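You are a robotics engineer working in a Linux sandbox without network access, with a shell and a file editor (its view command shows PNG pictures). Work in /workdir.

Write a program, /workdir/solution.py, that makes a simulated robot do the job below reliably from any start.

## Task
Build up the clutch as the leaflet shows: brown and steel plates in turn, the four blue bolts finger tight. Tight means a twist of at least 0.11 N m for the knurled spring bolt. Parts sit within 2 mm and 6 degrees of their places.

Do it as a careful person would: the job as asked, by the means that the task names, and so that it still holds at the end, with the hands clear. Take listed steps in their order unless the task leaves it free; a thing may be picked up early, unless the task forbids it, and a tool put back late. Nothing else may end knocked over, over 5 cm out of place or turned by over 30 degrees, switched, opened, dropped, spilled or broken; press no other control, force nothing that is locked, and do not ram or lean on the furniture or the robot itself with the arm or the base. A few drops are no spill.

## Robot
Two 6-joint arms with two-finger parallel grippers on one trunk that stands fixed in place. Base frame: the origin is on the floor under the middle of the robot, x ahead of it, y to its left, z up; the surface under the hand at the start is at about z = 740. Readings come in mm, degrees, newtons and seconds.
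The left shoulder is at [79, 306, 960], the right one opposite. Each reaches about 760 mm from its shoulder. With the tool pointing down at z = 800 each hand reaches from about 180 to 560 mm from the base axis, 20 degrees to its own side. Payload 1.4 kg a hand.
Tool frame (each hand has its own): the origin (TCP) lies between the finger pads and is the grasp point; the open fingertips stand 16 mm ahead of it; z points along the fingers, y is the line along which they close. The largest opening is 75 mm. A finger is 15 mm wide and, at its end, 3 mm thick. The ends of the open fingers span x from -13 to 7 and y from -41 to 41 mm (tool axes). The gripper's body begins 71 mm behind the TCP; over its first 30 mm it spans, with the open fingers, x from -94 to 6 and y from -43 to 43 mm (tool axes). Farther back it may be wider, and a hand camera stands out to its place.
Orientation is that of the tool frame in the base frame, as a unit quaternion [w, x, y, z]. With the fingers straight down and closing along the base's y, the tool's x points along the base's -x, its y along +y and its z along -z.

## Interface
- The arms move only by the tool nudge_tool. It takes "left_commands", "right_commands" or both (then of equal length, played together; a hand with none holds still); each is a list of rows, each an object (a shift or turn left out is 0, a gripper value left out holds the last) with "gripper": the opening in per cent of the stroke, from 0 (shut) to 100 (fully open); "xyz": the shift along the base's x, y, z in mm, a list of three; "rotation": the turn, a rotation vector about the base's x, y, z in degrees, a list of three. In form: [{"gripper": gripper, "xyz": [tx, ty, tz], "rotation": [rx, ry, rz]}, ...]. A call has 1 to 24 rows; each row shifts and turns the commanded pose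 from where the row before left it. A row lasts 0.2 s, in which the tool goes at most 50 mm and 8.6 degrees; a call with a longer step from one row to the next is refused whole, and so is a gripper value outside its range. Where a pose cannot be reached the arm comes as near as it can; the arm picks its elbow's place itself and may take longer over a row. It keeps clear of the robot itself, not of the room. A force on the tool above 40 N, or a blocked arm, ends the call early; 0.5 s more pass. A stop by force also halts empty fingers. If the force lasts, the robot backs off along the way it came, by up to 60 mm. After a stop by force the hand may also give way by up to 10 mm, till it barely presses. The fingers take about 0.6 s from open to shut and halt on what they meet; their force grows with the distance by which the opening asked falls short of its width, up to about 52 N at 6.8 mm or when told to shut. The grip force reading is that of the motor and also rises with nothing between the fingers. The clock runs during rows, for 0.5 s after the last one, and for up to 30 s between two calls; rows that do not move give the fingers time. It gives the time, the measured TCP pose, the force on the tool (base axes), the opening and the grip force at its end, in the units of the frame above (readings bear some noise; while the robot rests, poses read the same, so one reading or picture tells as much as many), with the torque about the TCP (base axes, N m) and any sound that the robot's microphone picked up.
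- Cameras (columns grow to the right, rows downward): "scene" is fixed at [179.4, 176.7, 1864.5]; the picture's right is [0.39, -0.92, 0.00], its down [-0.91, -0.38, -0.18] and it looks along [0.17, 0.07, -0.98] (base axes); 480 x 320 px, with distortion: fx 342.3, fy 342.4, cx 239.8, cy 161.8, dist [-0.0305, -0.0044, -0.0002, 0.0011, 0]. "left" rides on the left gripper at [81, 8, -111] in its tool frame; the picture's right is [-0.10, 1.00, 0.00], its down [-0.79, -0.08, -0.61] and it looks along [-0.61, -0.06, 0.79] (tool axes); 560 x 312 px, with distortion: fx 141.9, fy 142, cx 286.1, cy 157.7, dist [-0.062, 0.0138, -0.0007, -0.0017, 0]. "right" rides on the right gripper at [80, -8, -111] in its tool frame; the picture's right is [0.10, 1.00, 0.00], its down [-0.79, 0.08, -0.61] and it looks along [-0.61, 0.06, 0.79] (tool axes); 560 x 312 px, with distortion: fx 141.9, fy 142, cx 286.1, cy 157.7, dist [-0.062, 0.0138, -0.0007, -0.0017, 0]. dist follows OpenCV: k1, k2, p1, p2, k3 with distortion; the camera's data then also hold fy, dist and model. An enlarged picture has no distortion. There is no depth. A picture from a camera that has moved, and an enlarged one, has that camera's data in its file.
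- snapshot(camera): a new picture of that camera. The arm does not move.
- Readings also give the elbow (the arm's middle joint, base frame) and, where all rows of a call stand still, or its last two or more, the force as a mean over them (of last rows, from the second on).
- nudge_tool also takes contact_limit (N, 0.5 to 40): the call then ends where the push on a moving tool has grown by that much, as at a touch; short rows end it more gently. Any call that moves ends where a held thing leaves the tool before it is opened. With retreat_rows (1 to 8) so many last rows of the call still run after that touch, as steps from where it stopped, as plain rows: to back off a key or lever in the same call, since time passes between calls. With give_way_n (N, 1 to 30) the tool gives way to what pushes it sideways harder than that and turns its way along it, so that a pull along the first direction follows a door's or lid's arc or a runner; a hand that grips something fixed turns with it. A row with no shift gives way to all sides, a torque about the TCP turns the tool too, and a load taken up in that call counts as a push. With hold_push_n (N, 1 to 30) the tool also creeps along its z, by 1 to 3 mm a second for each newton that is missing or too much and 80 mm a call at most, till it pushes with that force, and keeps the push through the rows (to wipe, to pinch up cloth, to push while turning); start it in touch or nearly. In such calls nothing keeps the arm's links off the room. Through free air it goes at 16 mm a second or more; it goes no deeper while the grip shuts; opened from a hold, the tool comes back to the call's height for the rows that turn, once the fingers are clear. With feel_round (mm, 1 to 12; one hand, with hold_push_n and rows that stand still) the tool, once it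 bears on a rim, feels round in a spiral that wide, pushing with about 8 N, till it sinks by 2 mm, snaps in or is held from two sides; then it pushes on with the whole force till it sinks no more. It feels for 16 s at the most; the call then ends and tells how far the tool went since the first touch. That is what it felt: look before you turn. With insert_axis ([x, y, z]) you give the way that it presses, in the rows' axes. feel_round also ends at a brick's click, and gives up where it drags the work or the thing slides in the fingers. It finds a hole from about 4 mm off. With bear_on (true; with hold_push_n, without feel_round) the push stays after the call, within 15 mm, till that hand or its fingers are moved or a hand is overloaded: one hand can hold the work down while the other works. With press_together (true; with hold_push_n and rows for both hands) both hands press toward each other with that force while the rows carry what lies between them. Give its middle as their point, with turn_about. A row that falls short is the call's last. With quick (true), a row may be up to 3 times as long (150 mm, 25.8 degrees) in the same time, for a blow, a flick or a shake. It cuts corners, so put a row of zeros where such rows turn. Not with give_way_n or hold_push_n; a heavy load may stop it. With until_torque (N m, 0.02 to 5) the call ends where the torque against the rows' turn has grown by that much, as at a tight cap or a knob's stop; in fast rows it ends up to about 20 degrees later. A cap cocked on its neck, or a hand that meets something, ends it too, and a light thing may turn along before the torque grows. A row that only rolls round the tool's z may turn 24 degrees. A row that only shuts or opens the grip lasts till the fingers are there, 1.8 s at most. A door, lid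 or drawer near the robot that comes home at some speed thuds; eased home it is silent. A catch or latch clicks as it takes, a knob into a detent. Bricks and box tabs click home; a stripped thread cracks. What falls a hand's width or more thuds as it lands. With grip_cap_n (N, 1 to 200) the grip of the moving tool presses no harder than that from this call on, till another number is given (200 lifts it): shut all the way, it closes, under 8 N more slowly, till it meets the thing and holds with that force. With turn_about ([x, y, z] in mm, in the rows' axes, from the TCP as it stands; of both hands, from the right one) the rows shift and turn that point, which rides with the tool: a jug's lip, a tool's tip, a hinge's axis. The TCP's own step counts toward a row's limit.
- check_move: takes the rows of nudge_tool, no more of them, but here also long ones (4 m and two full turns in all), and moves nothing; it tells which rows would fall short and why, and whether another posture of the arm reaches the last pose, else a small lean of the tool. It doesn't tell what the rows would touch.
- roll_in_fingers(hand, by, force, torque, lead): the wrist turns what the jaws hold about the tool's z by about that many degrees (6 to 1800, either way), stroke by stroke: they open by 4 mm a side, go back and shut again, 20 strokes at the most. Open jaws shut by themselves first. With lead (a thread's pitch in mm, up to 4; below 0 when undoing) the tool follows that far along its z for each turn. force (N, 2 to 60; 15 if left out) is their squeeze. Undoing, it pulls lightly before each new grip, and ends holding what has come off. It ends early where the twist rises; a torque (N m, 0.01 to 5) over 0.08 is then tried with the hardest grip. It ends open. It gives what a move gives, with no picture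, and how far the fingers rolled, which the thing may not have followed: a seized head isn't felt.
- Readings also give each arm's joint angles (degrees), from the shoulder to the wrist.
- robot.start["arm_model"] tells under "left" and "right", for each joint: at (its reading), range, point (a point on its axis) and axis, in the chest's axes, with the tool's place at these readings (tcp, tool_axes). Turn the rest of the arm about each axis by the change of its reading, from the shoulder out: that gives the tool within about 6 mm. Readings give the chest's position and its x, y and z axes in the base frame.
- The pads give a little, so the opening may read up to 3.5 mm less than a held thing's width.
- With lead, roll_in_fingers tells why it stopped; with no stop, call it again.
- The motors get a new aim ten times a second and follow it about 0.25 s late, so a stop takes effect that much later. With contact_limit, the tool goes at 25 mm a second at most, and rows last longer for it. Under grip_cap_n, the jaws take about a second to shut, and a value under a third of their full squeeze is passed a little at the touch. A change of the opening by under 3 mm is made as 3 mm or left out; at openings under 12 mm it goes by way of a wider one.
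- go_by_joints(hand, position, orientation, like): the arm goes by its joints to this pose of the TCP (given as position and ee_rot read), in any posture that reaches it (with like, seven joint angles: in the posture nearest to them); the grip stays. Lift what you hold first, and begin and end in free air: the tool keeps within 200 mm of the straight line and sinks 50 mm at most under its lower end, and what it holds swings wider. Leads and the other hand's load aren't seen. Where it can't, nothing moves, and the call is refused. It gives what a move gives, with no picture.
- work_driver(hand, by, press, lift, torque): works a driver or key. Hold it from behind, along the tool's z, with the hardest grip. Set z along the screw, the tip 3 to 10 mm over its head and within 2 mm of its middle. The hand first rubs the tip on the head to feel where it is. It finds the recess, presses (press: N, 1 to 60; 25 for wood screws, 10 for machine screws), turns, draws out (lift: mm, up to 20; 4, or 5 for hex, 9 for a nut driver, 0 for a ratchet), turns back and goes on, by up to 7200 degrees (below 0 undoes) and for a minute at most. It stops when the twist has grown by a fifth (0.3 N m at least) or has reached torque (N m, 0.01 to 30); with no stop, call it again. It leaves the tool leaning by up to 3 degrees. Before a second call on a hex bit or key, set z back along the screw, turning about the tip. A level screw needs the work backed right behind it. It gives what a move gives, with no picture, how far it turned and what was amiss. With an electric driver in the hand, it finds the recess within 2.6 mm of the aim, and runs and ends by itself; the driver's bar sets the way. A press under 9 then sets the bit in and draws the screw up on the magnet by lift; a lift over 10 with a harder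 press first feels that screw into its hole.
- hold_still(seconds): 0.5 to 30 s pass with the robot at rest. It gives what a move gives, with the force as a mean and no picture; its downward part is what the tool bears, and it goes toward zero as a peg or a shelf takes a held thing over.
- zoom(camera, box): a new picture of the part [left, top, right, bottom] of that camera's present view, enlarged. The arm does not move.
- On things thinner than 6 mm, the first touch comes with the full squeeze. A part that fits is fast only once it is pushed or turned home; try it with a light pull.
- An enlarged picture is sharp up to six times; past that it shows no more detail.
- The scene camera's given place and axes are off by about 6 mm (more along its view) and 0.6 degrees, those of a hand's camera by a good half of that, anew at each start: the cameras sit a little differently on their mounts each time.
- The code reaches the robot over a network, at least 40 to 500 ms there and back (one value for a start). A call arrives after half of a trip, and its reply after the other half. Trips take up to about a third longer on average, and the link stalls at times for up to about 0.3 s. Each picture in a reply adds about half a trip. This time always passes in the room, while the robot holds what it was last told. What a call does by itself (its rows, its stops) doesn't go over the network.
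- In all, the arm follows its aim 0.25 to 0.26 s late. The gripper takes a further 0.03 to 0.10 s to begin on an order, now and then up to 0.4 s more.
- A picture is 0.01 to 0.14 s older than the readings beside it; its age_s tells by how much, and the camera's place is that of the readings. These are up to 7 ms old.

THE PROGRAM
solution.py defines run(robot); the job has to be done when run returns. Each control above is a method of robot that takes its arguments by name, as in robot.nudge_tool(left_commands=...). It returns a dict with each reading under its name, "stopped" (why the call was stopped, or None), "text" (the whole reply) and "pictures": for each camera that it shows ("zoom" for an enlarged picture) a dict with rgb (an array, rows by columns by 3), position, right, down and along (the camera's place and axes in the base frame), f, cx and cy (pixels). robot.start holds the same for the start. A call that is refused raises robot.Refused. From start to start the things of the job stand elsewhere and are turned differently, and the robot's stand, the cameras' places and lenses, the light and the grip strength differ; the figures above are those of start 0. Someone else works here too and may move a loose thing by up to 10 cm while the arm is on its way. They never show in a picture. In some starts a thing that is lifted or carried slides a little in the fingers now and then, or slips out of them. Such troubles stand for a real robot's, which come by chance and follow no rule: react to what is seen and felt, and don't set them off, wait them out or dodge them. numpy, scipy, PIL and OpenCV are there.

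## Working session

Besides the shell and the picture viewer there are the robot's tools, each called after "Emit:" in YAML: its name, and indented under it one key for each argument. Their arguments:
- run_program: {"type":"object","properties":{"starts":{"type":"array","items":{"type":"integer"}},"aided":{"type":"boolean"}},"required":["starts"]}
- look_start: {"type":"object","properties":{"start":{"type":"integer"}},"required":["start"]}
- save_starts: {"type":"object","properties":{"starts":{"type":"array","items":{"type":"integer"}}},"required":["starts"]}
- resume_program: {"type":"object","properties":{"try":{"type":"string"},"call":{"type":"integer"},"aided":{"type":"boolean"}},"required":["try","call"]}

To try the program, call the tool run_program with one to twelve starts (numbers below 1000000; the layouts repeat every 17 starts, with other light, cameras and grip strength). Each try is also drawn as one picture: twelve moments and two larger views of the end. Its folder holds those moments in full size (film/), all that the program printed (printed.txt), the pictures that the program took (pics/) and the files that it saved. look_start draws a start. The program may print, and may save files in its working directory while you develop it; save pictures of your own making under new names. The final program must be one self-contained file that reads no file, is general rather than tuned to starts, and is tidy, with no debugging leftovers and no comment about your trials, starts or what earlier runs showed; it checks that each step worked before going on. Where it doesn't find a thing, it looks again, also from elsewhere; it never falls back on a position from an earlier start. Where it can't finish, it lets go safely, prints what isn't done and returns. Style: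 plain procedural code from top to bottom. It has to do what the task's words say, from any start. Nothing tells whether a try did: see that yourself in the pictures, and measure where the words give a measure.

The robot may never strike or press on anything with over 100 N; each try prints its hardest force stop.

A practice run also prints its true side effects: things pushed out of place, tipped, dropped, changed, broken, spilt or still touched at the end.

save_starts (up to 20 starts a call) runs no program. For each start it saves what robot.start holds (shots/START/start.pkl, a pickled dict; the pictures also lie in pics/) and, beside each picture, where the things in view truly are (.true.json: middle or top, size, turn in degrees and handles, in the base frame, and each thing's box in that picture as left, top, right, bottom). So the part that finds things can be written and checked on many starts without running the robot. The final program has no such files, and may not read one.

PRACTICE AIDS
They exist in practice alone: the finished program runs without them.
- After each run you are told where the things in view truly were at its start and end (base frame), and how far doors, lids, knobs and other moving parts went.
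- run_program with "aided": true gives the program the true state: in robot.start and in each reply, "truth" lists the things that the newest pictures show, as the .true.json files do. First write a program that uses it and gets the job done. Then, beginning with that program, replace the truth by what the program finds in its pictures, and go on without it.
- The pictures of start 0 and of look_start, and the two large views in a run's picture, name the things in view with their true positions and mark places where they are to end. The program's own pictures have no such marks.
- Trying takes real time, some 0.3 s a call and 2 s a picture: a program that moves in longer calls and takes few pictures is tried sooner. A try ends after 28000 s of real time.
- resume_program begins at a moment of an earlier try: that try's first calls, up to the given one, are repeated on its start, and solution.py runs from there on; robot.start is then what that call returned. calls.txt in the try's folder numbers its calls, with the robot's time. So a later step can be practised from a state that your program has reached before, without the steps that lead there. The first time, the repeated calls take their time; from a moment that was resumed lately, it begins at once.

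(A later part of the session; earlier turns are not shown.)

View /tmp/m.png

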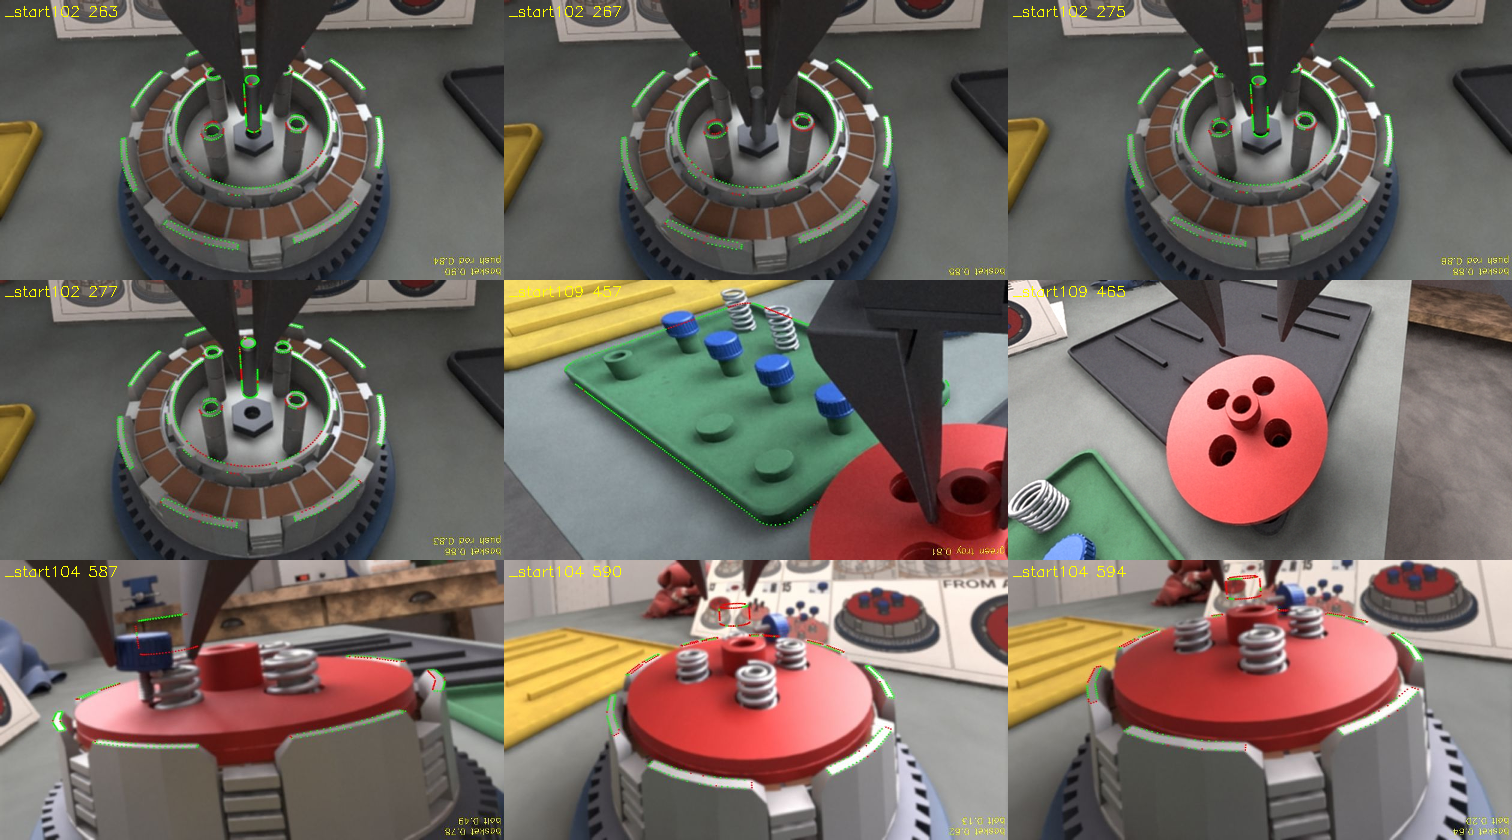

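```bash
cd /workdir; ls; wc -l src/*; cat build.sh; cat src/a_geom* src/b_edges*
```

```text
build.sh
explore_lib.py
old
pics
runs
shots
solution.py
src
start0
tools
    78 src/a_geom.py
   255 src/b_edges.py
    47 src/c_arm.py
   261 src/d_shapes.py
   168 src/e_motion.py
    90 src/f_look.py
   229 src/g_find.py
   144 src/ga_fallen.py
   531 src/h_handle.py
    93 src/ha_seat.py
   145 src/i_bolts.py
   100 src/j_main.py
    64 src/z_dev.py
  2205 total
#!/bin/bash
# usage: build.sh extra files...  (concatenates $(ls src/[a-y]*_*.py | LC_ALL=C sort), dev hooks and the given files into solution.py)
cd /workdir; cat $(ls src/[a-y]*_*.py | LC_ALL=C sort) src/z_dev.py "$@" > solution.py; python3 -c "import ast;ast.parse(open('solution.py').read())"
from functools import partial

import cv2
import numpy as np
from scipy.linalg import block_diag
from scipy.spatial.transform import Rotation


# ---------------------------------------------------------------- geometry

def rot(axis, degrees):
    """Rotation matrix about the x, y or z axis (0, 1, 2)."""
    c, s = np.cos(np.radians(degrees)), np.sin(np.radians(degrees))
    i, j = (axis + 1) % 3, (axis + 2) % 3
    R = np.eye(3)
    R[i, i], R[i, j], R[j, i], R[j, j] = c, -s, s, c
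    return R


def frame(position=(0, 0, 0), R=None):
    T = np.eye(4)
    T[:3, 3] = position
    if R is not None:
        T[:3, :3] = R
    return T


def inv(T):
    return frame(-T[:3, :3].T @ T[:3, 3], T[:3, :3].T)


def apply(T, points):
    return np.asarray(points, float) @ T[:3, :3].T + T[:3, 3]


def exp6(v):
    """Frame of a shift (mm) and a rotation vector (degrees)."""
    return frame(v[:3], cv2.Rodrigues(np.radians(np.asarray(v[3:], float)))[0])


def log6(T):
    return np.r_[T[:3, 3], Rotation.from_matrix(T[:3, :3]).as_rotvec(degrees=True)]


def flat(x, y, z, yaw=0.0):
    return frame((x, y, z), rot(2, yaw))


def yaw_of(T):
    return np.degrees(np.arctan2(T[1, 0] - T[0, 1], T[0, 0] + T[1, 1]))


def tilt_of(T):
    return float(np.degrees(np.arccos(np.clip(T[2, 2], -1, 1))))


def with_tilt(T, up, tilt):
    """The pose, turned about its origin till its z makes this angle with `up`."""
    across = np.cross(up, T[:3, 2])
    turn = (tilt - np.degrees(np.arctan2(np.linalg.norm(across), up @ T[:3, 2]))) * across / max(1e-9, np.linalg.norm(across))
    return frame(T[:3, 3], exp6(np.r_[0, 0, 0, turn])[:3, :3] @ T[:3, :3])


def angle_between(A, B):
    return float(np.degrees(np.arccos(np.clip((np.sum(A[:3, :3] * B[:3, :3]) - 1) / 2, -1, 1))))


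def apart(A, B):
    """The level distance between two poses."""
    return float(np.linalg.norm((A - B)[:2, 3]))


def wrap(angle, period=360.0):
    return (angle + period / 2) % period - period / 2


def polar(radius, degrees, z=0.0):
    return np.array([radius * np.cos(np.radians(degrees)), radius * np.sin(np.radians(degrees)), z])


# ---------------------------------------------------------------- fitting shapes to pictures
# An edge sample is a row: point (3), tangent (3), colour weights (3).  The weighted colour is
# higher on the tangent's left as seen from outside; weights of zero accept any contrast.

LIGHT = np.array([1.0, 1.0, 1.0]) / 3
RED = np.array([1.0, -0.6, -0.4])
BLUE = np.array([-0.7, -0.3, 1.0])
NOT_GREEN = np.array([0.6, -1.0, 0.4])
BROWN = np.array([1.0, -1.4, 0.3])
GREEN = -NOT_GREEN
WARM = np.array([1.0, -0.2, -0.1])
BRASS = np.array([1.0, -0.8, -0.2])
PALE = np.array([0.0, 0.0, 1.0])
ANY = np.zeros(3)


def arc(radius, z, colour, centre=(0, 0), start=0.0, end=360.0, step=1.5):
    """Samples of a level arc; the colour is higher inside it."""
    count = max(2, int(np.radians(end - start) * radius / step))
    a = np.radians(start + (np.arange(count) + 0.5) / count * (end - start))
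    c, s, zero = np.cos(a), np.sin(a), np.zeros(count)
    return np.c_[centre[0] + radius * c, centre[1] + radius * s, zero + z, -s, c, zero, np.tile(colour, (count, 1))]


def line(a, b, colour, step=1.5):
    a, b = np.asarray(a, float), np.asarray(b, float)
    length = np.linalg.norm(b - a)
    count = max(1, int(round(length / step)))
    along = (np.arange(count)[:, None] + 0.5) / count
    return np.c_[a + along * (b - a), np.tile((b - a) / length, (count, 1)), np.tile(colour, (count, 1))]


def repeated(edges, count, first=0.0):
    """The samples, repeated evenly round the z axis."""
    turns = [rot(2, first + 360.0 * i / count).T for i in range(count)]
    return np.vstack([np.c_[edges[:, :3] @ R, edges[:, 3:6] @ R, edges[:, 6:]] for R in turns])


def bearing_of(eye, centre=(0, 0)):
    return np.degrees(np.arctan2(eye[1] - centre[1], eye[0] - centre[0]))


def flanks(radius, low, high, colour, eye, centre=(0, 0), step=1.0):
    """The two outline edges of an upright cylinder seen from the eye; the colour is higher inside."""
    middle = np.array([centre[0], centre[1], 0.0])
    half = np.degrees(np.arccos(min(1.0, radius / max(1e-6, np.hypot(*(eye[:2] - middle[:2]))))))
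    a = bearing_of(eye, centre)
    return np.vstack([line(middle + polar(radius, a + half, low), middle + polar(radius, a + half, high), colour, step),
                      line(middle + polar(radius, a - half, high), middle + polar(radius, a - half, low), colour, step)])


def near_arc(radius, z, colour, eye, centre=(0, 0), half=70.0, step=1.0):
    a = bearing_of(eye, centre)
    return arc(radius, z, colour, centre, a - half, a + half, step)


def far_arc(radius, z, colour, eye, centre=(0, 0), half=90.0, step=1.0):
    a = bearing_of(eye, centre) + 180
    return arc(radius, z, colour, centre, a - half, a + half, step)


def behind_tube(points, eye, outer, low, high, inner=0.0, centre=(0, 0)):
    """Which points are hidden from the eye by an upright tube or cylinder."""
    ray = eye - points
    start = points[:, :2] - centre
    rise = np.where(np.abs(ray[:, 2]) < 1e-6, 1e-6, ray[:, 2])
    t0, t1 = (low - points[:, 2]) / rise, (high - points[:, 2]) / rise
    first = np.maximum(np.minimum(t0, t1), 1.2 / np.linalg.norm(ray, axis=1))
    last = np.minimum(np.maximum(t0, t1), 1.0)
    nearest = np.clip(-(start * ray[:, :2]).sum(1) / np.maximum((ray[:, :2] ** 2).sum(1), 1e-9), first, last)
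    least, at_first, at_last = [np.linalg.norm(start + t[:, None] * ray[:, :2], axis=1) for t in (nearest, first, last)]
    return (first < last) & (least < outer) & (np.maximum(at_first, at_last) > inner)


def behind_solids(points, eye, solids):
    """Which points are hidden from the eye by upright tubes, each (centre, inner, outer, low, high)."""
    covered = np.zeros(len(points), bool)
    for centre, inner, outer, low, high in solids:
        covered |= behind_tube(points, eye, outer + 0.5, low, high, inner - 0.5, centre)
    return covered


# A view is an undistorted picture: its image, focal length, centre, the camera's pose, and a test for covered points.

def softened(rgb):
    return cv2.GaussianBlur(np.asarray(rgb, np.float32), (0, 0), 0.7)


def project(view, points):
    seen = apply(inv(view["camera"]), points)
    return seen[..., :2] / np.maximum(seen[..., 2:], 1.0) * view["f"] + view["centre"]


def ray_of(view, pixel):
    ray = view["camera"][:3, :3] @ np.r_[(pixel - view["centre"]) / view["f"], 1.0]
    return ray / np.linalg.norm(ray)


def sample(image, pixels):
    shape = pixels.shape[:-1]
    grid = pixels.reshape(shape[0], -1, 2).astype(np.float32)
    return cv2.remap(image, grid, None, cv2.INTER_LINEAR, borderMode=cv2.BORDER_REPLICATE).reshape(*shape, -1)


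def in_picture(view, pixels, margin=3):
    height, width = view["image"].shape[:2]
    return (pixels > margin).all(-1) & (pixels[..., 0] < width - 1 - margin) & (pixels[..., 1] < height - 1 - margin)


def close_up(view, point, half, detail):
    """What lies within `half` mm of a point, as a camera turned toward it would show it with `detail` mm to a pixel."""
    toward = apply(inv(view["camera"]), point)
    distance = np.linalg.norm(toward)
    R = Rotation.align_vectors([toward], [[0, 0, 1]])[0].as_matrix()
    size, fine = int(2 * half / detail), int(np.ceil(0.8 * detail * view["f"] / toward[2].clip(0.3 * distance)))
    lenses = [np.array([[f, 0, u], [0, f, v], [0, 0, 1]]) for f, (u, v) in
              ((view["f"], view["centre"]), (fine * distance / detail, [(size * fine - 1) / 2] * 2))]
    image = cv2.warpPerspective(view["image"], lenses[0] @ R @ np.linalg.inv(lenses[1]), (size * fine,) * 2,
                                flags=cv2.INTER_LINEAR | cv2.WARP_INVERSE_MAP, borderMode=cv2.BORDER_REPLICATE)
    return {"image": softened(cv2.resize(image, (size, size), interpolation=cv2.INTER_AREA)), "f": distance / detail,
            "centre": np.full(2, (size - 1) / 2), "camera": view["camera"] @ frame(R=R), "hidden": view["hidden"], "slopes": {}}


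def visible(view, shape, T):
    """The samples of a shape at T that nothing covers.  shape(eye) gives them all, for an eye in the shape's frame."""
    edges = shape(apply(inv(T), view["camera"][:3, 3]))
    return edges[~view["hidden"](apply(T, edges[:, :3]))]


def edges_in_view(view, T, edges):
    """The samples that fall into the picture, with their pixels and normals."""
    points = apply(T, edges[:, :3])
    pixels, depth = project(view, points), apply(inv(view["camera"]), points)[:, 2]
    tangent = project(view, points + 0.1 * edges[:, 3:6] @ T[:3, :3].T) - pixels
    length = np.linalg.norm(tangent, axis=1)
    keep = in_picture(view, pixels) & (depth > 20) & (length * depth > 0.02 * view["f"])
    tangent = tangent[keep] / length[keep, None]
    return edges[keep], pixels[keep], np.c_[tangent[:, 1], -tangent[:, 0]]


def match_edges(view, pixels, normals, colours, reach):
    """For each sample, the offset along its normal to the best edge within reach, and that edge's strength."""
    steps = np.arange(-np.ceil(reach) - 2, np.ceil(reach) + 3)
    along = np.c_[-normals[:, 1], normals[:, 0]]
    where = pixels[:, None] + steps[None, :, None] * normals[:, None]
    profile = sum(sample(view["image"], where + k * along[:, None]) for k in (-1.2, 0.0, 1.2)) / 3
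    slope = (profile[:, 2:] - profile[:, :-2]) / 2
    signed = np.abs(colours).sum(1) > 0
    response = np.where(signed[:, None], (slope * colours[:, None]).sum(2), np.linalg.norm(slope, axis=2) / 1.7)
    before, at, after = response[:, :-2], response[:, 1:-1], response[:, 2:]
    strength = at / (profile[:, 2:-2].mean(2) + 25)
    peak = (at >= before) & (at > after) & (strength > 0.008)
    rating = np.where(peak, np.sqrt(np.maximum(strength, 0)) * np.exp(-0.5 * (steps[2:-2] / (0.75 * reach)) ** 2), 0)
    rows, best = np.arange(len(pixels)), rating.argmax(1)
    b, m, a = before[rows, best], at[rows, best], after[rows, best]
    offset = steps[2:-2][best] + np.clip(0.5 * (b - a) / np.minimum(b - 2 * m + a, -1e-6), -0.5, 0.5)
    return offset, np.where(rating[rows, best] > 0, strength[rows, best], 0.0)


def fit_edges(view, edges, T, spread, reaches, expected):
    """Moves the pose T till the samples lie on the picture's edges, looking less far (in pixels) in each round.
    It is drawn toward `expected`, with `spread` as its standard deviations or its information matrix.
    Gives the pose and the share of samples that met an edge."""
    prior = np.diag(1.0 / np.asarray(spread, float) ** 2) if np.ndim(spread) == 1 else spread
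    for reach in reaches:
        shown, pixels, normals = edges_in_view(view, T, edges)
        if len(shown) < 25:
            return T, 0.0
        offset, strength = match_edges(view, pixels, normals, shown[:, 6:], reach)
        seen = inv(view["camera"]) @ T
        points = apply(seen, shown[:, :3])
        pull = (np.c_[normals, -(normals * points[:, :2]).sum(1) / points[:, 2]] * view["f"] / points[:, 2:]) @ seen[:3, :3]
        rows = np.c_[pull, np.radians(np.cross(shown[:, :3], pull))]
        drift, step = log6(inv(expected) @ T), np.zeros(6)
        for width in (1.2 * reach, 0.8 * reach, max(1.2, 0.5 * reach)):
            weight = np.minimum(strength / 0.03, 1.0) * np.maximum(0, 1 - ((offset - rows @ step) / width) ** 2) ** 2
            weight /= max(1.0, 0.5 * reach) ** 2
            step = np.linalg.solve(rows.T @ (rows * weight[:, None]) + prior, rows.T @ (weight * offset) - prior @ drift)
        T = T @ exp6(step)
    return T, float(((strength > 0) & (np.abs(offset - rows @ step) < np.maximum(1.0, 0.22 * view["f"] / points[:, 2]))).mean())


def resting(T, shift, tilt, turn):
    """Information matrix of a part that rests at T, from how far it may shift, tilt, and turn on its floor."""
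    across = np.cross(T[2, :3], [0, 0, 1])
    tipping = np.outer(across, across) / (across @ across) if np.linalg.norm(across) > 0.3 else np.diag([1.0, 1.0, 0.0])
    return block_diag(np.eye(3) / shift ** 2, tipping / tilt ** 2 + (np.eye(3) - tipping) / turn ** 2)


def slope_maps(view, colour, blur):
    """Softened and evened gradients of one colour weighting, kept with the view."""
    key = (tuple(colour), blur)
    if key not in view["slopes"]:
        weights = colour if colour.any() else LIGHT
        plain = cv2.GaussianBlur(view["image"] @ weights.astype(np.float32), (0, 0), blur)
        level = cv2.GaussianBlur(view["image"] @ LIGHT.astype(np.float32), (0, 0), 2 * blur) + 25
        gx, gy = [cv2.Sobel(plain, cv2.CV_32F, *d, scale=blur / 8) / level for d in ((1, 0), (0, 1))]
        size = np.hypot(gx, gy) + 0.03
        view["slopes"][key] = (gx / size, gy / size)
    return view["slopes"][key]


def shifted_poses(view, edges, T, radius, count=2, blur=2.0):
    """Slides the samples over the picture by up to `radius` pixels; gives the best (likeness, pose) pairs."""
    edges, pixels, normals = edges_in_view(view, T, edges)
    if len(edges) < 25:
        return []
    pick = np.linspace(0, len(edges) - 1, min(len(edges), 220)).astype(int)
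    step = max(1, int(round(blur)))
    radius = int(radius) // step * step
    likeness = np.zeros((2 * radius // step + 1,) * 2, np.float32)
    padded = {}
    for (u, v), (nx, ny), colour in zip(np.round(pixels[pick]).astype(int), normals[pick].tolist(), map(tuple, edges[pick, 6:])):
        if colour not in padded:
            padded[colour] = [np.pad(g, radius) for g in slope_maps(view, np.array(colour), blur)]
        gx, gy = [g[v:v + 2 * radius + 1:step, u:u + 2 * radius + 1:step] for g in padded[colour]]
        response = gx * nx + gy * ny
        likeness += response * np.abs(response) if any(colour) else 0.6 * response ** 2
    peaks = np.argwhere(likeness >= cv2.dilate(likeness, np.ones((5, 5), np.uint8)))
    middle, eye = apply(T, edges[:, :3].mean(0)), view["camera"][:3, 3]
    poses = []
    for row, column in peaks[np.argsort(-likeness[tuple(peaks.T)])[:count]]:
        ray = ray_of(view, project(view, middle) + np.array([column, row]) * step - radius)
        poses.append((float(likeness[row, column]) / len(pick), frame(eye + ray * np.linalg.norm(middle - eye) - middle) @ T))
    return poses


def refit(view, shape, guess, spread, expected=None, first=(12, 9, 6, 5)):
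    """The shape's pose near the guess, and the share of its outline that was seen there."""
    T, expected = guess, guess if expected is None else expected
    for reaches in (first, (4, 3, 2, 2)):
        T, share = fit_edges(view, visible(view, shape, T), T, spread, reaches, expected)
    return T, share


def search(view, shape, guess, spread, radius, yaws=(0,), enough=1.0, expected=None, deep=True):
    """Like refit, for a shape that may be up to `radius` mm off the guess, also in depth, and turned by any of the yaws."""
    best, wide = refit(view, shape, guess, spread, expected), radius > 12
    for again in range(1 + wide):
        if best[1] >= enough:
            break
        start = best[0] if again else guess
        sight = start[:3, 3] - view["camera"][:3, 3]
        distance = np.linalg.norm(sight)
        found = []
        for yaw in yaws:
            for farther in range(-10 - 10 * wide, 11 + 10 * wide, 10) if deep and distance < 400 else (0,):
                T = frame(sight / distance * farther) @ start @ flat(0, 0, 0, yaw)
                found += shifted_poses(view, visible(view, shape, T), T, min(150, radius * view["f"] / distance))
        for _, T in sorted(found, key=lambda pair: -pair[0])[:4]:
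            if best[1] < enough:
                best = max(best, refit(view, shape, T, spread, expected, (9, 6, 5) if wide else (6, 5)), key=lambda fit: fit[1])
    return best
```

```bash
cd /workdir; cat src/c_arm* src/d_shapes* src/e_motion*
```

```text
# ---------------------------------------------------------------- the arm's kinematics

SIDE = {"left": 1.0, "right": -1.0}
BUILDER, HELPER = "left", "right"
OTHER = {BUILDER: HELPER, HELPER: BUILDER}
TCP = np.array([44.1, 0.0, 166.5])
FOREARM = np.hypot(245.0, 60.0)


def shoulder(hand):
    return np.array([60.0, 300.0 * SIDE[hand], 960.4])


def distance_from(hand, T):
    return np.linalg.norm(T[:2, 3] - shoulder(hand)[:2])


def forward(hand, q):
    s = SIDE[hand]
    R = rot(2, -s * q[0])
    p = shoulder(hand) + R @ [20.0, 0, 0]
    for angle, link in zip(q[1:4], ([0, 0, 264.0], [-60.0, 0, 245.0], [0, 0, 74.2])):
        R = R @ rot(1, angle)
        p = p + R @ link
    R = R @ rot(0, -s * (q[4] - 90)) @ rot(2, -s * q[5])
    return frame(p + R @ TCP, R)


def inverse(hand, T):
    """Joint angles for a tool pose, or None beyond the arm's length."""
    s = SIDE[hand]
    wrist = T[:3, 3] - T[:3, :3] @ TCP - shoulder(hand)
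    heading = np.degrees(np.arctan2(wrist[1], wrist[0]))
    R = rot(2, -heading) @ T[:3, :3]
    pitch = np.degrees(np.arctan2(R[0, 2], R[2, 2])) % 360
    swing = np.degrees(np.arcsin(np.clip(-R[1, 2], -1, 1)))
    roll = np.degrees(np.arctan2(R[1, 0], R[1, 1]))
    x, _, z = rot(2, -heading) @ wrist - rot(1, pitch) @ [0, 0, 74.2] - [20.0, 0, 0]
    cosine = (x * x + z * z - 264.0 ** 2 - FOREARM ** 2) / (2 * 264.0 * FOREARM)
    if abs(cosine) > 1:
        return None
    bend = np.arccos(cosine)
    upper = np.degrees(np.arctan2(x, z) - np.arctan2(FOREARM * np.sin(bend), 264.0 + FOREARM * np.cos(bend)))
    elbow = np.degrees(bend + np.arctan2(60.0, 245.0))
    return np.array([-s * heading, upper, elbow, pitch - upper - elbow, 90 - s * swing, -s * roll])


# ---------------------------------------------------------------- the parts' shapes (mm)
# A part's frame has z along its axis and its origin at its lowest point; a bolt's is under its head.

TABLE = 740.0
POSTS = [polar(27.0, a)[:2] for a in (45, 135, 225, 315)]
POST_TOP, HUB_TOP, RIM_TOP, NUT_TOP = 66.0, 50.1, 54.0, 36.0

RIM_HALF = np.vstack([line([65.6, 1, RIM_TOP], [64.11, 14.1, RIM_TOP], LIGHT), line([63.85, 15.09, RIM_TOP], [61.9, 14.65, RIM_TOP], LIGHT, 0.65),
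                      line([61.87, 13.6, RIM_TOP], [63.24, 1, RIM_TOP], LIGHT)])
BASKET_RIM = repeated(np.vstack([RIM_HALF, RIM_HALF * [1, -1, 1, -1, 1, -1, 1, 1, 1]]), 8, 22.5)
BASKET_HUB = np.vstack([arc(40.0, HUB_TOP, -LIGHT), repeated(arc(43.65, HUB_TOP, LIGHT, start=11, end=19), 12)])
BASKET_SOLIDS = [((0, 0), 63, 65.5, 10, RIM_TOP), ((0, 0), 40, 43.5, 20, HUB_TOP), ((0, 0), 0, 11.5, 20, NUT_TOP)]
BASKET_SOLIDS += [(centre, 0, 5, 20, POST_TOP - 0.6) for centre in POSTS]
BROWN_PLATE = np.vstack([
    repeated(np.vstack([arc(59.3, 3, BROWN, start=2, end=13, step=4), arc(47.56, 3, -BROWN, start=2, end=13, step=4),
                        line([48, 0.86, 3], [57, 0.86, 3], BROWN, 4.5), line([57, -0.86, 3], [48, -0.86, 3], BROWN, 4.5)]), 24),
    repeated(np.vstack([line([65, -5, 3], [65, 5, 3], PALE), line([60, -6, 3], [64.3, -6, 3], PALE, 0.8),
                        line([64.3, 6, 3], [60, 6, 3], PALE, 0.8)]), 8)])
STEEL_PLATE = np.vstack([
    arc(59, 2, LIGHT, step=2),
    repeated(np.vstack([arc(45.87, 2, -LIGHT, start=6, end=24), line([43.27, 2.4, 2], [43.27, -2.4, 2], LIGHT),
                        line([43.4, -3.13, 2], [45.2, -3.13, 2], LIGHT, 0.6), line([45.2, 3.13, 2], [43.4, 3.13, 2], LIGHT, 0.6)]), 12)])


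def moved(edges, T):
    return np.c_[apply(T, edges[:, :3]), edges[:, 3:6] @ T[:3, :3].T, edges[:, 6:]]


def placed(shape, T, eye):
    """Edge samples of a shape that stands at T."""
    return moved(shape(apply(inv(T), eye)), T)


def post_top(eye, centre):
    return np.vstack([far_arc(3.02, 65.52, -LIGHT, eye, centre, step=0.8), near_arc(3.17, POST_TOP, -LIGHT, eye, centre, 40, 0.8),
                      far_arc(4.8, POST_TOP, LIGHT, eye, centre, 40, 0.8), near_arc(5.03, 65.6, LIGHT, eye, centre, 90)])


def basket_shape(eye, solids=BASKET_SOLIDS, covered=False):
    """What shows of the basket with these solids in it, and of the pressure plate that covers it."""
    edges = [BASKET_RIM, BASKET_HUB] + [post_top(eye, centre) for centre in POSTS]
    edges = np.vstack(edges + ([placed(red_shape, flat(0, 0, 35), eye)] if covered else []))
    return edges[~behind_solids(edges[:, :3], eye, solids)]


def brown_shape(eye):
    return BROWN_PLATE


def rough_brown_shape(eye):
    return np.vstack([arc(59.6, 3, BROWN, step=3), arc(47.3, 3, -BROWN, step=3)])


def steel_shape(eye):
    return STEEL_PLATE


def red_shape(eye):
    edges = np.vstack([far_arc(58, 20, RED, eye, half=95, step=2), near_arc(58, 20, LIGHT, eye, half=70, step=2),
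                       repeated(arc(9.38, 20, -LIGHT, (27, 0)), 4, 45)])
    edges = edges[~behind_tube(edges[:, :3], eye, 13, 20, 35)]
    return np.vstack([edges, arc(6.66, 33.8, -LIGHT, step=1), near_arc(11.9, 33.8, LIGHT, eye),
                      far_arc(11.9, 33.8, ANY, eye), flanks(11.9, 21, 33, ANY, eye)])


def rod_shape(eye):
    return np.vstack([arc(3.12, 36, LIGHT, step=0.5), flanks(4.0, 1.5, 34, ANY, eye, step=0.7), near_arc(4.0, 0.9, ANY, eye, step=0.4)])


def standing_rod_shape(eye):
    return np.vstack([arc(3.12, 36, LIGHT, step=0.5), flanks(4.0, 16, 34, NOT_GREEN, eye, step=0.7), near_arc(7.71, 13.6, LIGHT, eye),
                      flanks(7.84, 1, 11, -LIGHT, eye), near_arc(7.84, 0.25, -LIGHT, eye, half=80)])


def pusher_shape(eye, against=ANY):
    flange = np.vstack([far_arc(12.77, 8.91, against, eye), near_arc(12.77, 6.34, against, eye, half=85), near_arc(12.57, 8.91, LIGHT, eye, half=60)])
    foot = np.vstack([near_arc(8.39, 0.17, against, eye, half=85, step=0.7), flanks(8.39, 0.8, 5, against, eye, step=0.7)])
    return np.vstack([flange[~behind_tube(flange[:, :3], eye, 6.8, 9, 21.5)], foot[~behind_tube(foot[:, :3], eye, 13.6, 6.4, 9.2)],
                      near_arc(4.31, 20.97, LIGHT, eye, half=110, step=0.7), near_arc(5.72, 19.4, LIGHT, eye, step=0.7),
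                      flanks(5.72, 10, 18.5, -LIGHT, eye, step=0.7), near_arc(5.72, 8.94, -LIGHT, eye, half=80, step=0.7)])


def standing_pusher_shape(eye):
    return pusher_shape(eye, NOT_GREEN)


def ring_shape(eye, top, on_tray):
    """A small flat ring.  From low down only its face stands out, without the chamfers."""
    if eye[2] < 0.55 * np.hypot(*eye[:2]):
        face = [arc(12.62, top, WARM, step=1), near_arc(6.7, top, -WARM, eye, half=90)]
        return np.vstack(face + [flanks(13, 0.3, top - 0.3, NOT_GREEN, eye, step=0.12)] * on_tray)
    if on_tray:
        return np.vstack([far_arc(12.97, top - 0.2, NOT_GREEN, eye), near_arc(12.97, 0.3, NOT_GREEN, eye, half=85),
                          near_arc(6.35, top - 0.2, -NOT_GREEN, eye, half=85)])
    return np.vstack([far_arc(12.77, top + 0.1, WARM, eye), near_arc(12.77, top - 0.2, WARM, eye, half=85), near_arc(6.45, top, -WARM, eye, half=85)])


def bearing_shape(eye):
    return ring_shape(eye, 2.0, False)


def lying_bearing_shape(eye):
    """From low down its bright chamfer makes the face look too wide, so the wall and the foot count most."""
    if eye[2] >= 0.55 * np.hypot(*eye[:2]):
        return bearing_shape(eye)
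    return np.vstack([near_arc(12.7, 1.9, WARM, eye, half=60, step=1.5), far_arc(12.9, 2.0, WARM, eye, half=88),
                      near_arc(12.9, 0.1, BRASS, eye, half=88), near_arc(6.6, 2.0, -WARM, eye, half=60, step=1.5),
                      flanks(13, 0.3, 1.8, BRASS, eye, step=0.06)])


def washer_shape(eye):
    return ring_shape(eye, 1.5, False)


def lying_washer_shape(eye):
    return ring_shape(eye, 1.5, True)


def spring_shape(eye, lying=False):
    """Both edges of the lit side of the wire, where no nearer coil covers them."""
    turns = np.arange(0.5, 252) / 36
    angle = 2 * np.pi * turns
    wire = np.c_[7.21 * np.cos(angle), 7.21 * np.sin(angle), np.interp(turns, [0, 1, 6, 7], [1.73, 4.27, 27.32, 29.6])]
    tangent = np.c_[-np.sin(angle), np.cos(angle), np.full(len(angle), 0.09)]
    distance = np.linalg.norm(wire - eye, axis=1)
    sight = (wire - eye) / distance[:, None]
    across = np.cross(sight, tangent)
    size = np.linalg.norm(across, axis=1)
    nearer_coil = (np.abs(angle[:, None] - angle) > 1.2) & (distance < distance[:, None])
    edges = []
    for side in (1, -1):
        outward = side * across / size[:, None]
        beside = wire + outward - eye
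        beside /= np.linalg.norm(beside, axis=1)[:, None]
        gap = np.sqrt(np.maximum(0, 1 - (beside @ sight.T) ** 2)) * distance
        clear = ~((gap < 1.4) & nearer_coil).any(1) & (size > 0.5)
        edge = wire + (0.8 if lying else 0.63 + 0.46 * outward[:, 2:] - 0.25 * outward[:, 2:] ** 2) * outward
        edges.append(np.c_[edge, side * tangent, np.tile(PALE if lying else LIGHT, (len(wire), 1))][clear])
    return np.vstack(edges)


def bolt_shape(eye):
    return np.vstack([near_arc(8.89, 10.8, LIGHT, eye, half=80), far_arc(9.19, 10.8, BLUE, eye, half=60),
                      near_arc(9.83, -0.1, BLUE, eye, half=80), flanks(9.83, 1.5, 9.5, BLUE, eye, step=0.7)])


def turned_shape(eye, solids, colours):
    """The outline of a part made of coaxial cylinders, seen from any side.  Edges in front of the part itself take any contrast."""
    edges = []
    for (_, _, radius, low, high), colour in zip(solids, colours):
        near = np.degrees(np.arccos(radius / max(radius, np.hypot(*eye[:2]))))
        edges.append(flanks(radius, low + 0.8, high - 0.8, colour, eye))
        for z, outward in ((low, -1), (high, 1)):
            side = np.sign(eye[2] - z)
            rim, half = (far_arc, 180 - near) if side == outward else (near_arc, near)
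            edges.append(rim(radius - 0.3, z - 0.2 * outward, side * colour, eye, half=half, step=radius / 12))
    edges = np.vstack(edges)
    cores = [(centre, 0, radius - 1.3, low + 0.4, high - 0.4) for centre, _, radius, low, high in solids]
    edges[behind_solids(edges[:, :3], 2 * edges[:, :3] - eye, cores), 6:] = ANY
    return edges[~behind_solids(edges[:, :3], eye, cores)]


def tray_outline(half_length, half_width, low, high, colour, eye):
    """A tray with rounded corners: its foot on the sides that face the eye, its rim on the others."""
    sides = []
    for k, (a, b) in enumerate([(half_length, half_width), (half_width, half_length)] * 2):
        side = np.vstack([line([a, 12.8 - b, 0], [a, b - 12.8, 0], colour, 2.0), arc(12.8, 0, colour, (a - 12.8, b - 12.8), 0, 90, 2.0)])
        sides.append(moved(side, flat(0, 0, 0, 90 * k)))
    edges = np.vstack(sides)
    edges[:, 2] = np.where(((eye - edges[:, :3])[:, :2] * np.c_[edges[:, 4], -edges[:, 3]]).sum(1) > 0, low, high)
    return edges


def green_tray_shape(eye):
    return tray_outline(69.8, 109.6, 2.07, 11.13, GREEN, eye)


def near_tray_shape(eye):
    """Faint colour weights keep the shading inside the tray from counting as its outline."""
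    return tray_outline(69.8, 109.6, 2.07, 11.13, 0.35 * GREEN, eye)


FINGER_END = 16.0
FINGER_DEPTHS = [-71.0, -28.0, -12.0, 0.0, 16.0]
FINGER_THICKNESS = [26.0, 13.8, 7.3, 5.4, 2.4]
FINGER_BACK = [-70.0, -38.0, -26.0, -16.0, -5.5]
FINGER_FRONT = 6.5


def finger_shape(opening):
    """Outline of the open fingers as their own camera sees it, in the tool frame."""
    y = opening / 2
    one = np.vstack([line((6.3, y + 0.8, 16), (6.3, y + 1.6, 16), LIGHT, 0.12), line((6.92, y + 2.56, 14.5), (6.46, y + 5.4, 0), LIGHT, 0.9),
                     line((6.85, y + 7.34, -12), (7.06, y + 13.84, -28), LIGHT, 1.0), line((-27.3, y, -14), (-18.5, y, 0), LIGHT, 1.4)])
    return np.vstack([one, one * [1, -1, 1, -1, 1, -1, 1, 1, 1]])


def in_fingers(points, opening, margin=0.0):
    """Which points of the tool frame lie inside a finger."""
    x, beyond, z = points[..., 0], np.abs(points[..., 1]) - opening / 2, points[..., 2]
    return ((z < FINGER_END + margin) & (beyond > -margin) & (beyond < np.interp(z, FINGER_DEPTHS, FINGER_THICKNESS) + margin)
            & (x < FINGER_FRONT + margin) & (x > np.interp(z, FINGER_DEPTHS, FINGER_BACK) - margin))


# ---------------------------------------------------------------- the parts and how they are held
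# shape, bare, rough: its edges where it is laid out, anywhere else, and for a first search; rest: its height over the table
# as it is laid out; sure: how much of its outline has to show; width: between the fingers; gap: more opening on the way in;
# offset: of the grip from the axis; tip and touch: heights of the fingertips and of the pads' contact; headings: (first,
# step) of the hand against the part; period: of its turn in the basket; loose: how far it may shift as it is gripped;
# mouth: its height in the basket where it first meets its guide; need: how far below that it is surely guided; extra: how
# much farther it is lowered; stands: the parts on whose places it can be set down; tilts: how it may lie after a fall.

def kind_of(name, shape, solids, rest, **more):
    solids = [((0, 0), *solid) for solid in solids]
    return {"name": name, "shape": shape, "rough": shape, "solids": solids, "rest": rest, "sure": 0.7, "period": 0, "yaws": (0,),
            "radius": max(solid[2] for solid in solids), "low": min(solid[3] for solid in solids), "top": max(solid[4] for solid in solids),
            "fallen": False, **more}


def part_of(name, shape, solids, rest, width, tip, touch, mouth, need, **more):
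    return {"bare": shape, "width": width, "tip": tip, "touch": touch, "mouth": mouth, "need": need, "gap": 14.0, "offset": 0.0,
            "headings": (0, 5), "loose": 1.0, "pitch": 3.0, "extra": 0.0, "tolerance": 0.9, "stands": [], "tilts": (0, 90),
            "press": 0.0, "squeeze": 200, **kind_of(name, shape, solids, rest, **more)}


PLATE = {"tolerance": 1.3, "stands": ["steel plate", "brown plate"], "tilts": (0, 13, 25, 35, 44)}
RING = {"gap": 11.0, "loose": 0.7, "stands": ["needle bearing"], "tilts": (0, 28, 45)}
KINDS = {kind["name"]: kind for kind in [
    kind_of("basket", basket_shape, [(0, 80, 0, 13), (0, 66, 13, 66)], 0.0, period=90, yaws=range(0, 90, 6)),
    kind_of("green tray", green_tray_shape, [(0, 126, 0, 12)], 0.0, period=180, yaws=range(-18, 19, 6), sure=0.6),
    part_of("brown plate", brown_shape, [(47.5, 60, 0, 3)], 11.0, 17.5, -1.5, 1.5, 54.0, -1.0, radius=65, offset=56.25,
            headings=(0, 45), period=45, yaws=range(0, 45, 5), rough=rough_brown_shape, **PLATE),
    part_of("steel plate", steel_shape, [(45, 59, 0, 2)], 11.0, 13.1, -1.8, 1.0, 52.0, -3.0, offset=52.4,
            headings=(15, 30), period=30, yaws=range(0, 30, 5), **PLATE),
    part_of("push rod", standing_rod_shape, [(0, 4, 0, 36)], 4.0, 8.0, 20.0, 28.0, NUT_TOP, 4.0, loose=0.3, extra=3.0, bare=rod_shape),
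    part_of("pusher", standing_pusher_shape, [(0, 8.4, 0, 6.3), (0, 12.8, 6.3, 8.9), (0, 5.7, 8.9, 21)], 4.0, 11.5, 11.5, 16.0, 42.0, 2.5,
            gap=24.0, loose=0.6, extra=2.0, bare=pusher_shape, sure=0.75, stands=["pusher"], tilts=(0, 55, 123, 180)),
    part_of("needle bearing", lying_bearing_shape, [(6.4, 12.8, 0, 2.2)], 11.0, 25.6, -2.8, 1.0, 57.5, 3.0,
            extra=3.0, sure=0.86, brass=True, bare=bearing_shape, rough=bearing_shape, **RING),
    part_of("washer", lying_washer_shape, [(6.4, 12.8, 0, 1.5)], 11.0, 25.6, -2.8, 0.7, 57.5, 3.0,
            extra=2.0, sure=0.88, brass=False, bare=washer_shape, rough=washer_shape, **RING),
    part_of("pressure plate", red_shape, [(0, 58, 12, 20), (0, 38, 0, 12), (0, 12, 20, 33.8)], 4.0, 23.8, 23.0, 28.5, POST_TOP, 25.0,
            gap=16.0, period=90, yaws=range(0, 90, 10), extra=3.0, stands=PLATE["stands"], tilts=(0, 14, 27)),
    part_of("spring", spring_shape, [(0, 8.3, 0, 30.5)], 2.0, 16.5, 18.0, 25.0, POST_TOP, 13.0, yaws=range(0, 360, 60), loose=0.6,
            sure=0.66, stands=["pusher"]),
    part_of("bolt", bolt_shape, [(0, 3, -13, 0), (0, 9.9, 0, 10.8)], 18.4, 19.7, 1.5, 6.0, 79.0, 3.2, loose=0.5, pitch=1.0,
            tilts=(0, 90, 180)),
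]}
SMALL_PARTS = ["push rod", "pusher", "needle bearing", "washer", "spring", "bolt"]
REVERSIBLE = ["push rod", "spring"]
SOCKET_TOPS = {"push rod": 18.0, "needle bearing": 11.0, "washer": 11.0, "bolt": 18.4}

# The leaflet's steps: the part, its spot in the basket and its height there.  Springs and bolts go in crosswise.
MIDDLE = np.zeros(2)
CROSSWISE = [POSTS[k] for k in (0, 2, 1, 3)]
BOLT_LOOSE, BOLT_TIGHT = 72.6, 66.0
STEPS = [(("brown plate", "steel plate")[k % 2], MIDDLE, 29.8 + 4.6 * (k // 2) + 2.7 * (k % 2)) for k in range(7)]
STEPS += [("push rod", MIDDLE, 6.0), ("pusher", MIDDLE, 37.0), ("needle bearing", MIDDLE, 45.7), ("washer", MIDDLE, 47.9)]
STEPS += [("pressure plate", MIDDLE, 35.0)] + [("spring", post, 37.0) for post in CROSSWISE] + [("bolt", post, BOLT_TIGHT) for post in CROSSWISE]


# ---------------------------------------------------------------- moving the arms
# Poses are in the frame of the readings.  That frame is off by millimetres and degrees, so each goal
# comes from a fresh picture and each move is made relative to where the hand reads now.

SIDE_STEP = np.array([0.9, 0.0, -0.8, 0.8, 1.5, 2.0])
REVERSAL = np.array([0.0, -0.8, 0.0, 1.0, 0.0, 0.0])
JOINT_LOW = np.array([-140.0, -80.0, 36.0, -82.0, 10.0, -110.0])
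JOINT_HIGH = np.array([165.0, 110.0, 168.0, 82.0, 170.0, 110.0])
STROKE = 75.0
STILL = {"xyz": [0, 0, 0]}
CARRY_HEIGHT = TABLE + 100.0


def camera_pose(picture):
    axes = np.array([picture["right"], picture["down"], picture["along"]], float).T
    return frame(picture["position"], Rotation.from_matrix(axes).as_matrix())


def take_reading(bot, reply):
    bot["reply"] = reply
    for hand in SIDE:
        w, x, y, z = reply[hand + "_ee_rot"]
        bot["pose"][hand] = frame(reply[hand + "_position"], Rotation.from_quat([x, y, z, w]).as_matrix())
        bot["opening"][hand] = reply[hand + "_opening"]


def connect(robot):
    """What the program knows.  Places are noted as the scene camera sees them; each hand sees them a little shifted.
    "loose" is the point where the part in work left the fingers, till it is seated, set down or gripped again."""
    pictures = robot.start["pictures"]
    bot = {"robot": robot, "lens": pictures, "pose": {"scene": camera_pose(pictures["scene"])}, "opening": {}, "held": dict.fromkeys(SIDE),
           "places": {name: [] for name in KINDS}, "shift": dict.fromkeys(pictures, np.eye(4)), "solids": list(BASKET_SOLIDS),
           "last shift": {}, "mistaken": [], "vacated": [], "failed grips": [], "steps": list(STEPS), "loose": None, "first scene": None}
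    take_reading(bot, robot.start)
    bot["given mount"] = {camera: inv(pose) @ camera_pose(pictures[camera]) for camera, pose in bot["pose"].items()}
    bot["mount"] = dict(bot["given mount"])
    return bot


def tool_rotation(yaw, lean):
    """Fingers down and leaning toward `yaw`, closing level across it."""
    return rot(2, yaw) @ rot(1, -lean) @ np.diag([-1.0, 1.0, -1.0])


def heading_of(T):
    return np.degrees(np.arctan2(-T[0, 1], T[1, 1]))


def raised(T, height, up=(0, 0, 1)):
    return frame(height * np.asarray(up, float)) @ T


def joint_margin(hand, T):
    q = inverse(hand, T)
    return -90.0 if q is None else float(np.minimum(q - JOINT_LOW, JOINT_HIGH - q).min())


def difference(start, end):
    """Shift and rotation vector, in base axes, from one pose to another."""
    return end[:3, 3] - start[:3, 3], Rotation.from_matrix(end[:3, :3] @ start[:3, :3].T).as_rotvec(degrees=True)


def between(start, end, step=36.0):
    """Evenly spaced poses after the start, up to the end."""
    shift, turn = difference(start, end)
    count = int(max(1, np.ceil(np.linalg.norm(shift) / step), np.ceil(np.linalg.norm(turn) / 8.0)))
    return [frame(start[:3, 3] + shift * k / count, exp6(np.r_[0, 0, 0, turn * k / count])[:3, :3] @ start[:3, :3])
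            for k in range(1, count + 1)]


def row_from(start, end):
    shift, turn = difference(start, end)
    return {"xyz": [round(float(v), 3) for v in shift], "rotation": [round(float(v), 4) for v in turn]}


def play(bot, hand, rows, **options):
    """Plays rows; tells why they were stopped, if they were."""
    for first in range(0, len(rows), 24):
        take_reading(bot, bot["robot"].nudge_tool(**{hand + "_commands": rows[first:first + 24]}, **options))
        if bot["reply"]["stopped"]:
            return bot["reply"]["stopped"]
    return None


def lose_hold(bot, hand):
    held, bot["held"][hand] = bot["held"][hand], None
    bot["loose"] = apply(inv(bot["shift"][hand]) @ bot["pose"][hand], held["pose"][:3, 3])


def send(bot, hand, rows, **options):
    """Plays rows.  A stop, or a part that is gone from the fingers, ends the attempt."""
    stopped, held = play(bot, hand, rows, **options), bot["held"][hand]
    if held and (bot["opening"][hand] < held["part"]["width"] - 6 or "left the tool" in str(stopped)):
        lose_hold(bot, hand)
        raise RuntimeError(f"the {held['part']['name']} slipped out of the fingers")
    if stopped:
        raise RuntimeError(f"the {hand} arm stopped: {stopped}")


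def grip_row(opening):
    return {"gripper": float(np.clip(100 * opening / STROKE, 0, 100))}


def rows_through(start, legs):
    poses = [start]
    for pose, step in legs:
        poses += between(poses[-1], pose, step)
    return [row_from(*pair) for pair in zip(poses, poses[1:])]


def move(bot, hand, legs, opening=None, rest=1, origin=None):
    """Goes through legs of (pose, mm per row).  A hand that presses on something is short of its aim: `origin` then
    tells where it was last sent."""
    rows = rows_through(bot["pose"][hand] if origin is None else origin, legs) + [STILL] * rest
    if opening is not None:
        rows[0] = {**rows[0], **grip_row(opening)}
    send(bot, hand, rows)
    if np.linalg.norm((bot["pose"][hand] - legs[-1][0])[:3, 3]) > 30:
        raise RuntimeError(f"the {hand} arm fell short of its goal")


def joints_turned(hand, T, turns):
    q = inverse(hand, T)
    return T if q is None else forward(hand, q + turns)


def way_down(hand, goal, height, up=(0, 0, 1)):
    """Legs that always bring each joint to the goal from the same side, so that its friction and play repeat."""
    top = raised(goal, height, up)
    return [(joints_turned(hand, top, SIDE_STEP), 36), (top, 5), (raised(goal, 4, up), 6), (goal, 2)]


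def lift(bot, hand, height, up=(0, 0, 1), origin=None):
    """Straight up, with a lead for the joints that have to reverse against their friction."""
    here = bot["pose"][hand]
    lead = joints_turned(hand, here, REVERSAL)
    move(bot, hand, [(lead, 36), (raised(lead, 16, up), 4), (raised(here, height, up), 12)], origin=origin, rest=2)


def cruise(hand, start, end):
    """Legs along the straight line, kept away from the arm's own base; by the joints where one would come to its end."""
    nearest, poses = min(290.0, *[distance_from(hand, T) for T in (start, end)]), []
    for T in between(start, end, 40):
        out = np.r_[T[:2, 3] - shoulder(hand)[:2], 0]
        poses.append(frame(out * max(0.0, nearest / np.linalg.norm(out) - 1)) @ T)
    joints = [inverse(hand, T) for T in (start, end)]
    if min(joint_margin(hand, T) for T in poses) < -1 and all(q is not None for q in joints):
        poses = [forward(hand, q) for q in np.linspace(*joints, len(poses) + 1)[1:]]
        poses = [raised(T, max(0.0, min(start[2, 3], end[2, 3]) - T[2, 3])) for T in poses]
    return [(T, 48) for T in poses]


def travel(bot, hand, goal, opening=None):
    """Up to carrying height, across, and down to the goal."""
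    here, held = bot["pose"][hand], bot["held"][hand]
    height = CARRY_HEIGHT + FINGER_END + (held["part"]["tip"] - held["part"]["low"] if held else 0)
    start, end = [raised(T, max(0.0, height - T[2, 3])) for T in (here, raised(goal, 12))]
    legs = [(start, 36)] + cruise(hand, start, end) if apart(goal, here) > 25 else []
    move(bot, hand, legs + way_down(hand, goal, 12), opening, rest=2)


def park(bot, hand):
    """Takes the hand out to its own side, clear of the work and of the other arm."""
    goal = frame(shoulder(hand) + polar(290, 80 * SIDE[hand], -30), tool_rotation(80 * SIDE[hand], 0))
    if np.linalg.norm((goal - bot["pose"][hand])[:3, 3]) > 40:
        travel(bot, hand, goal)
```

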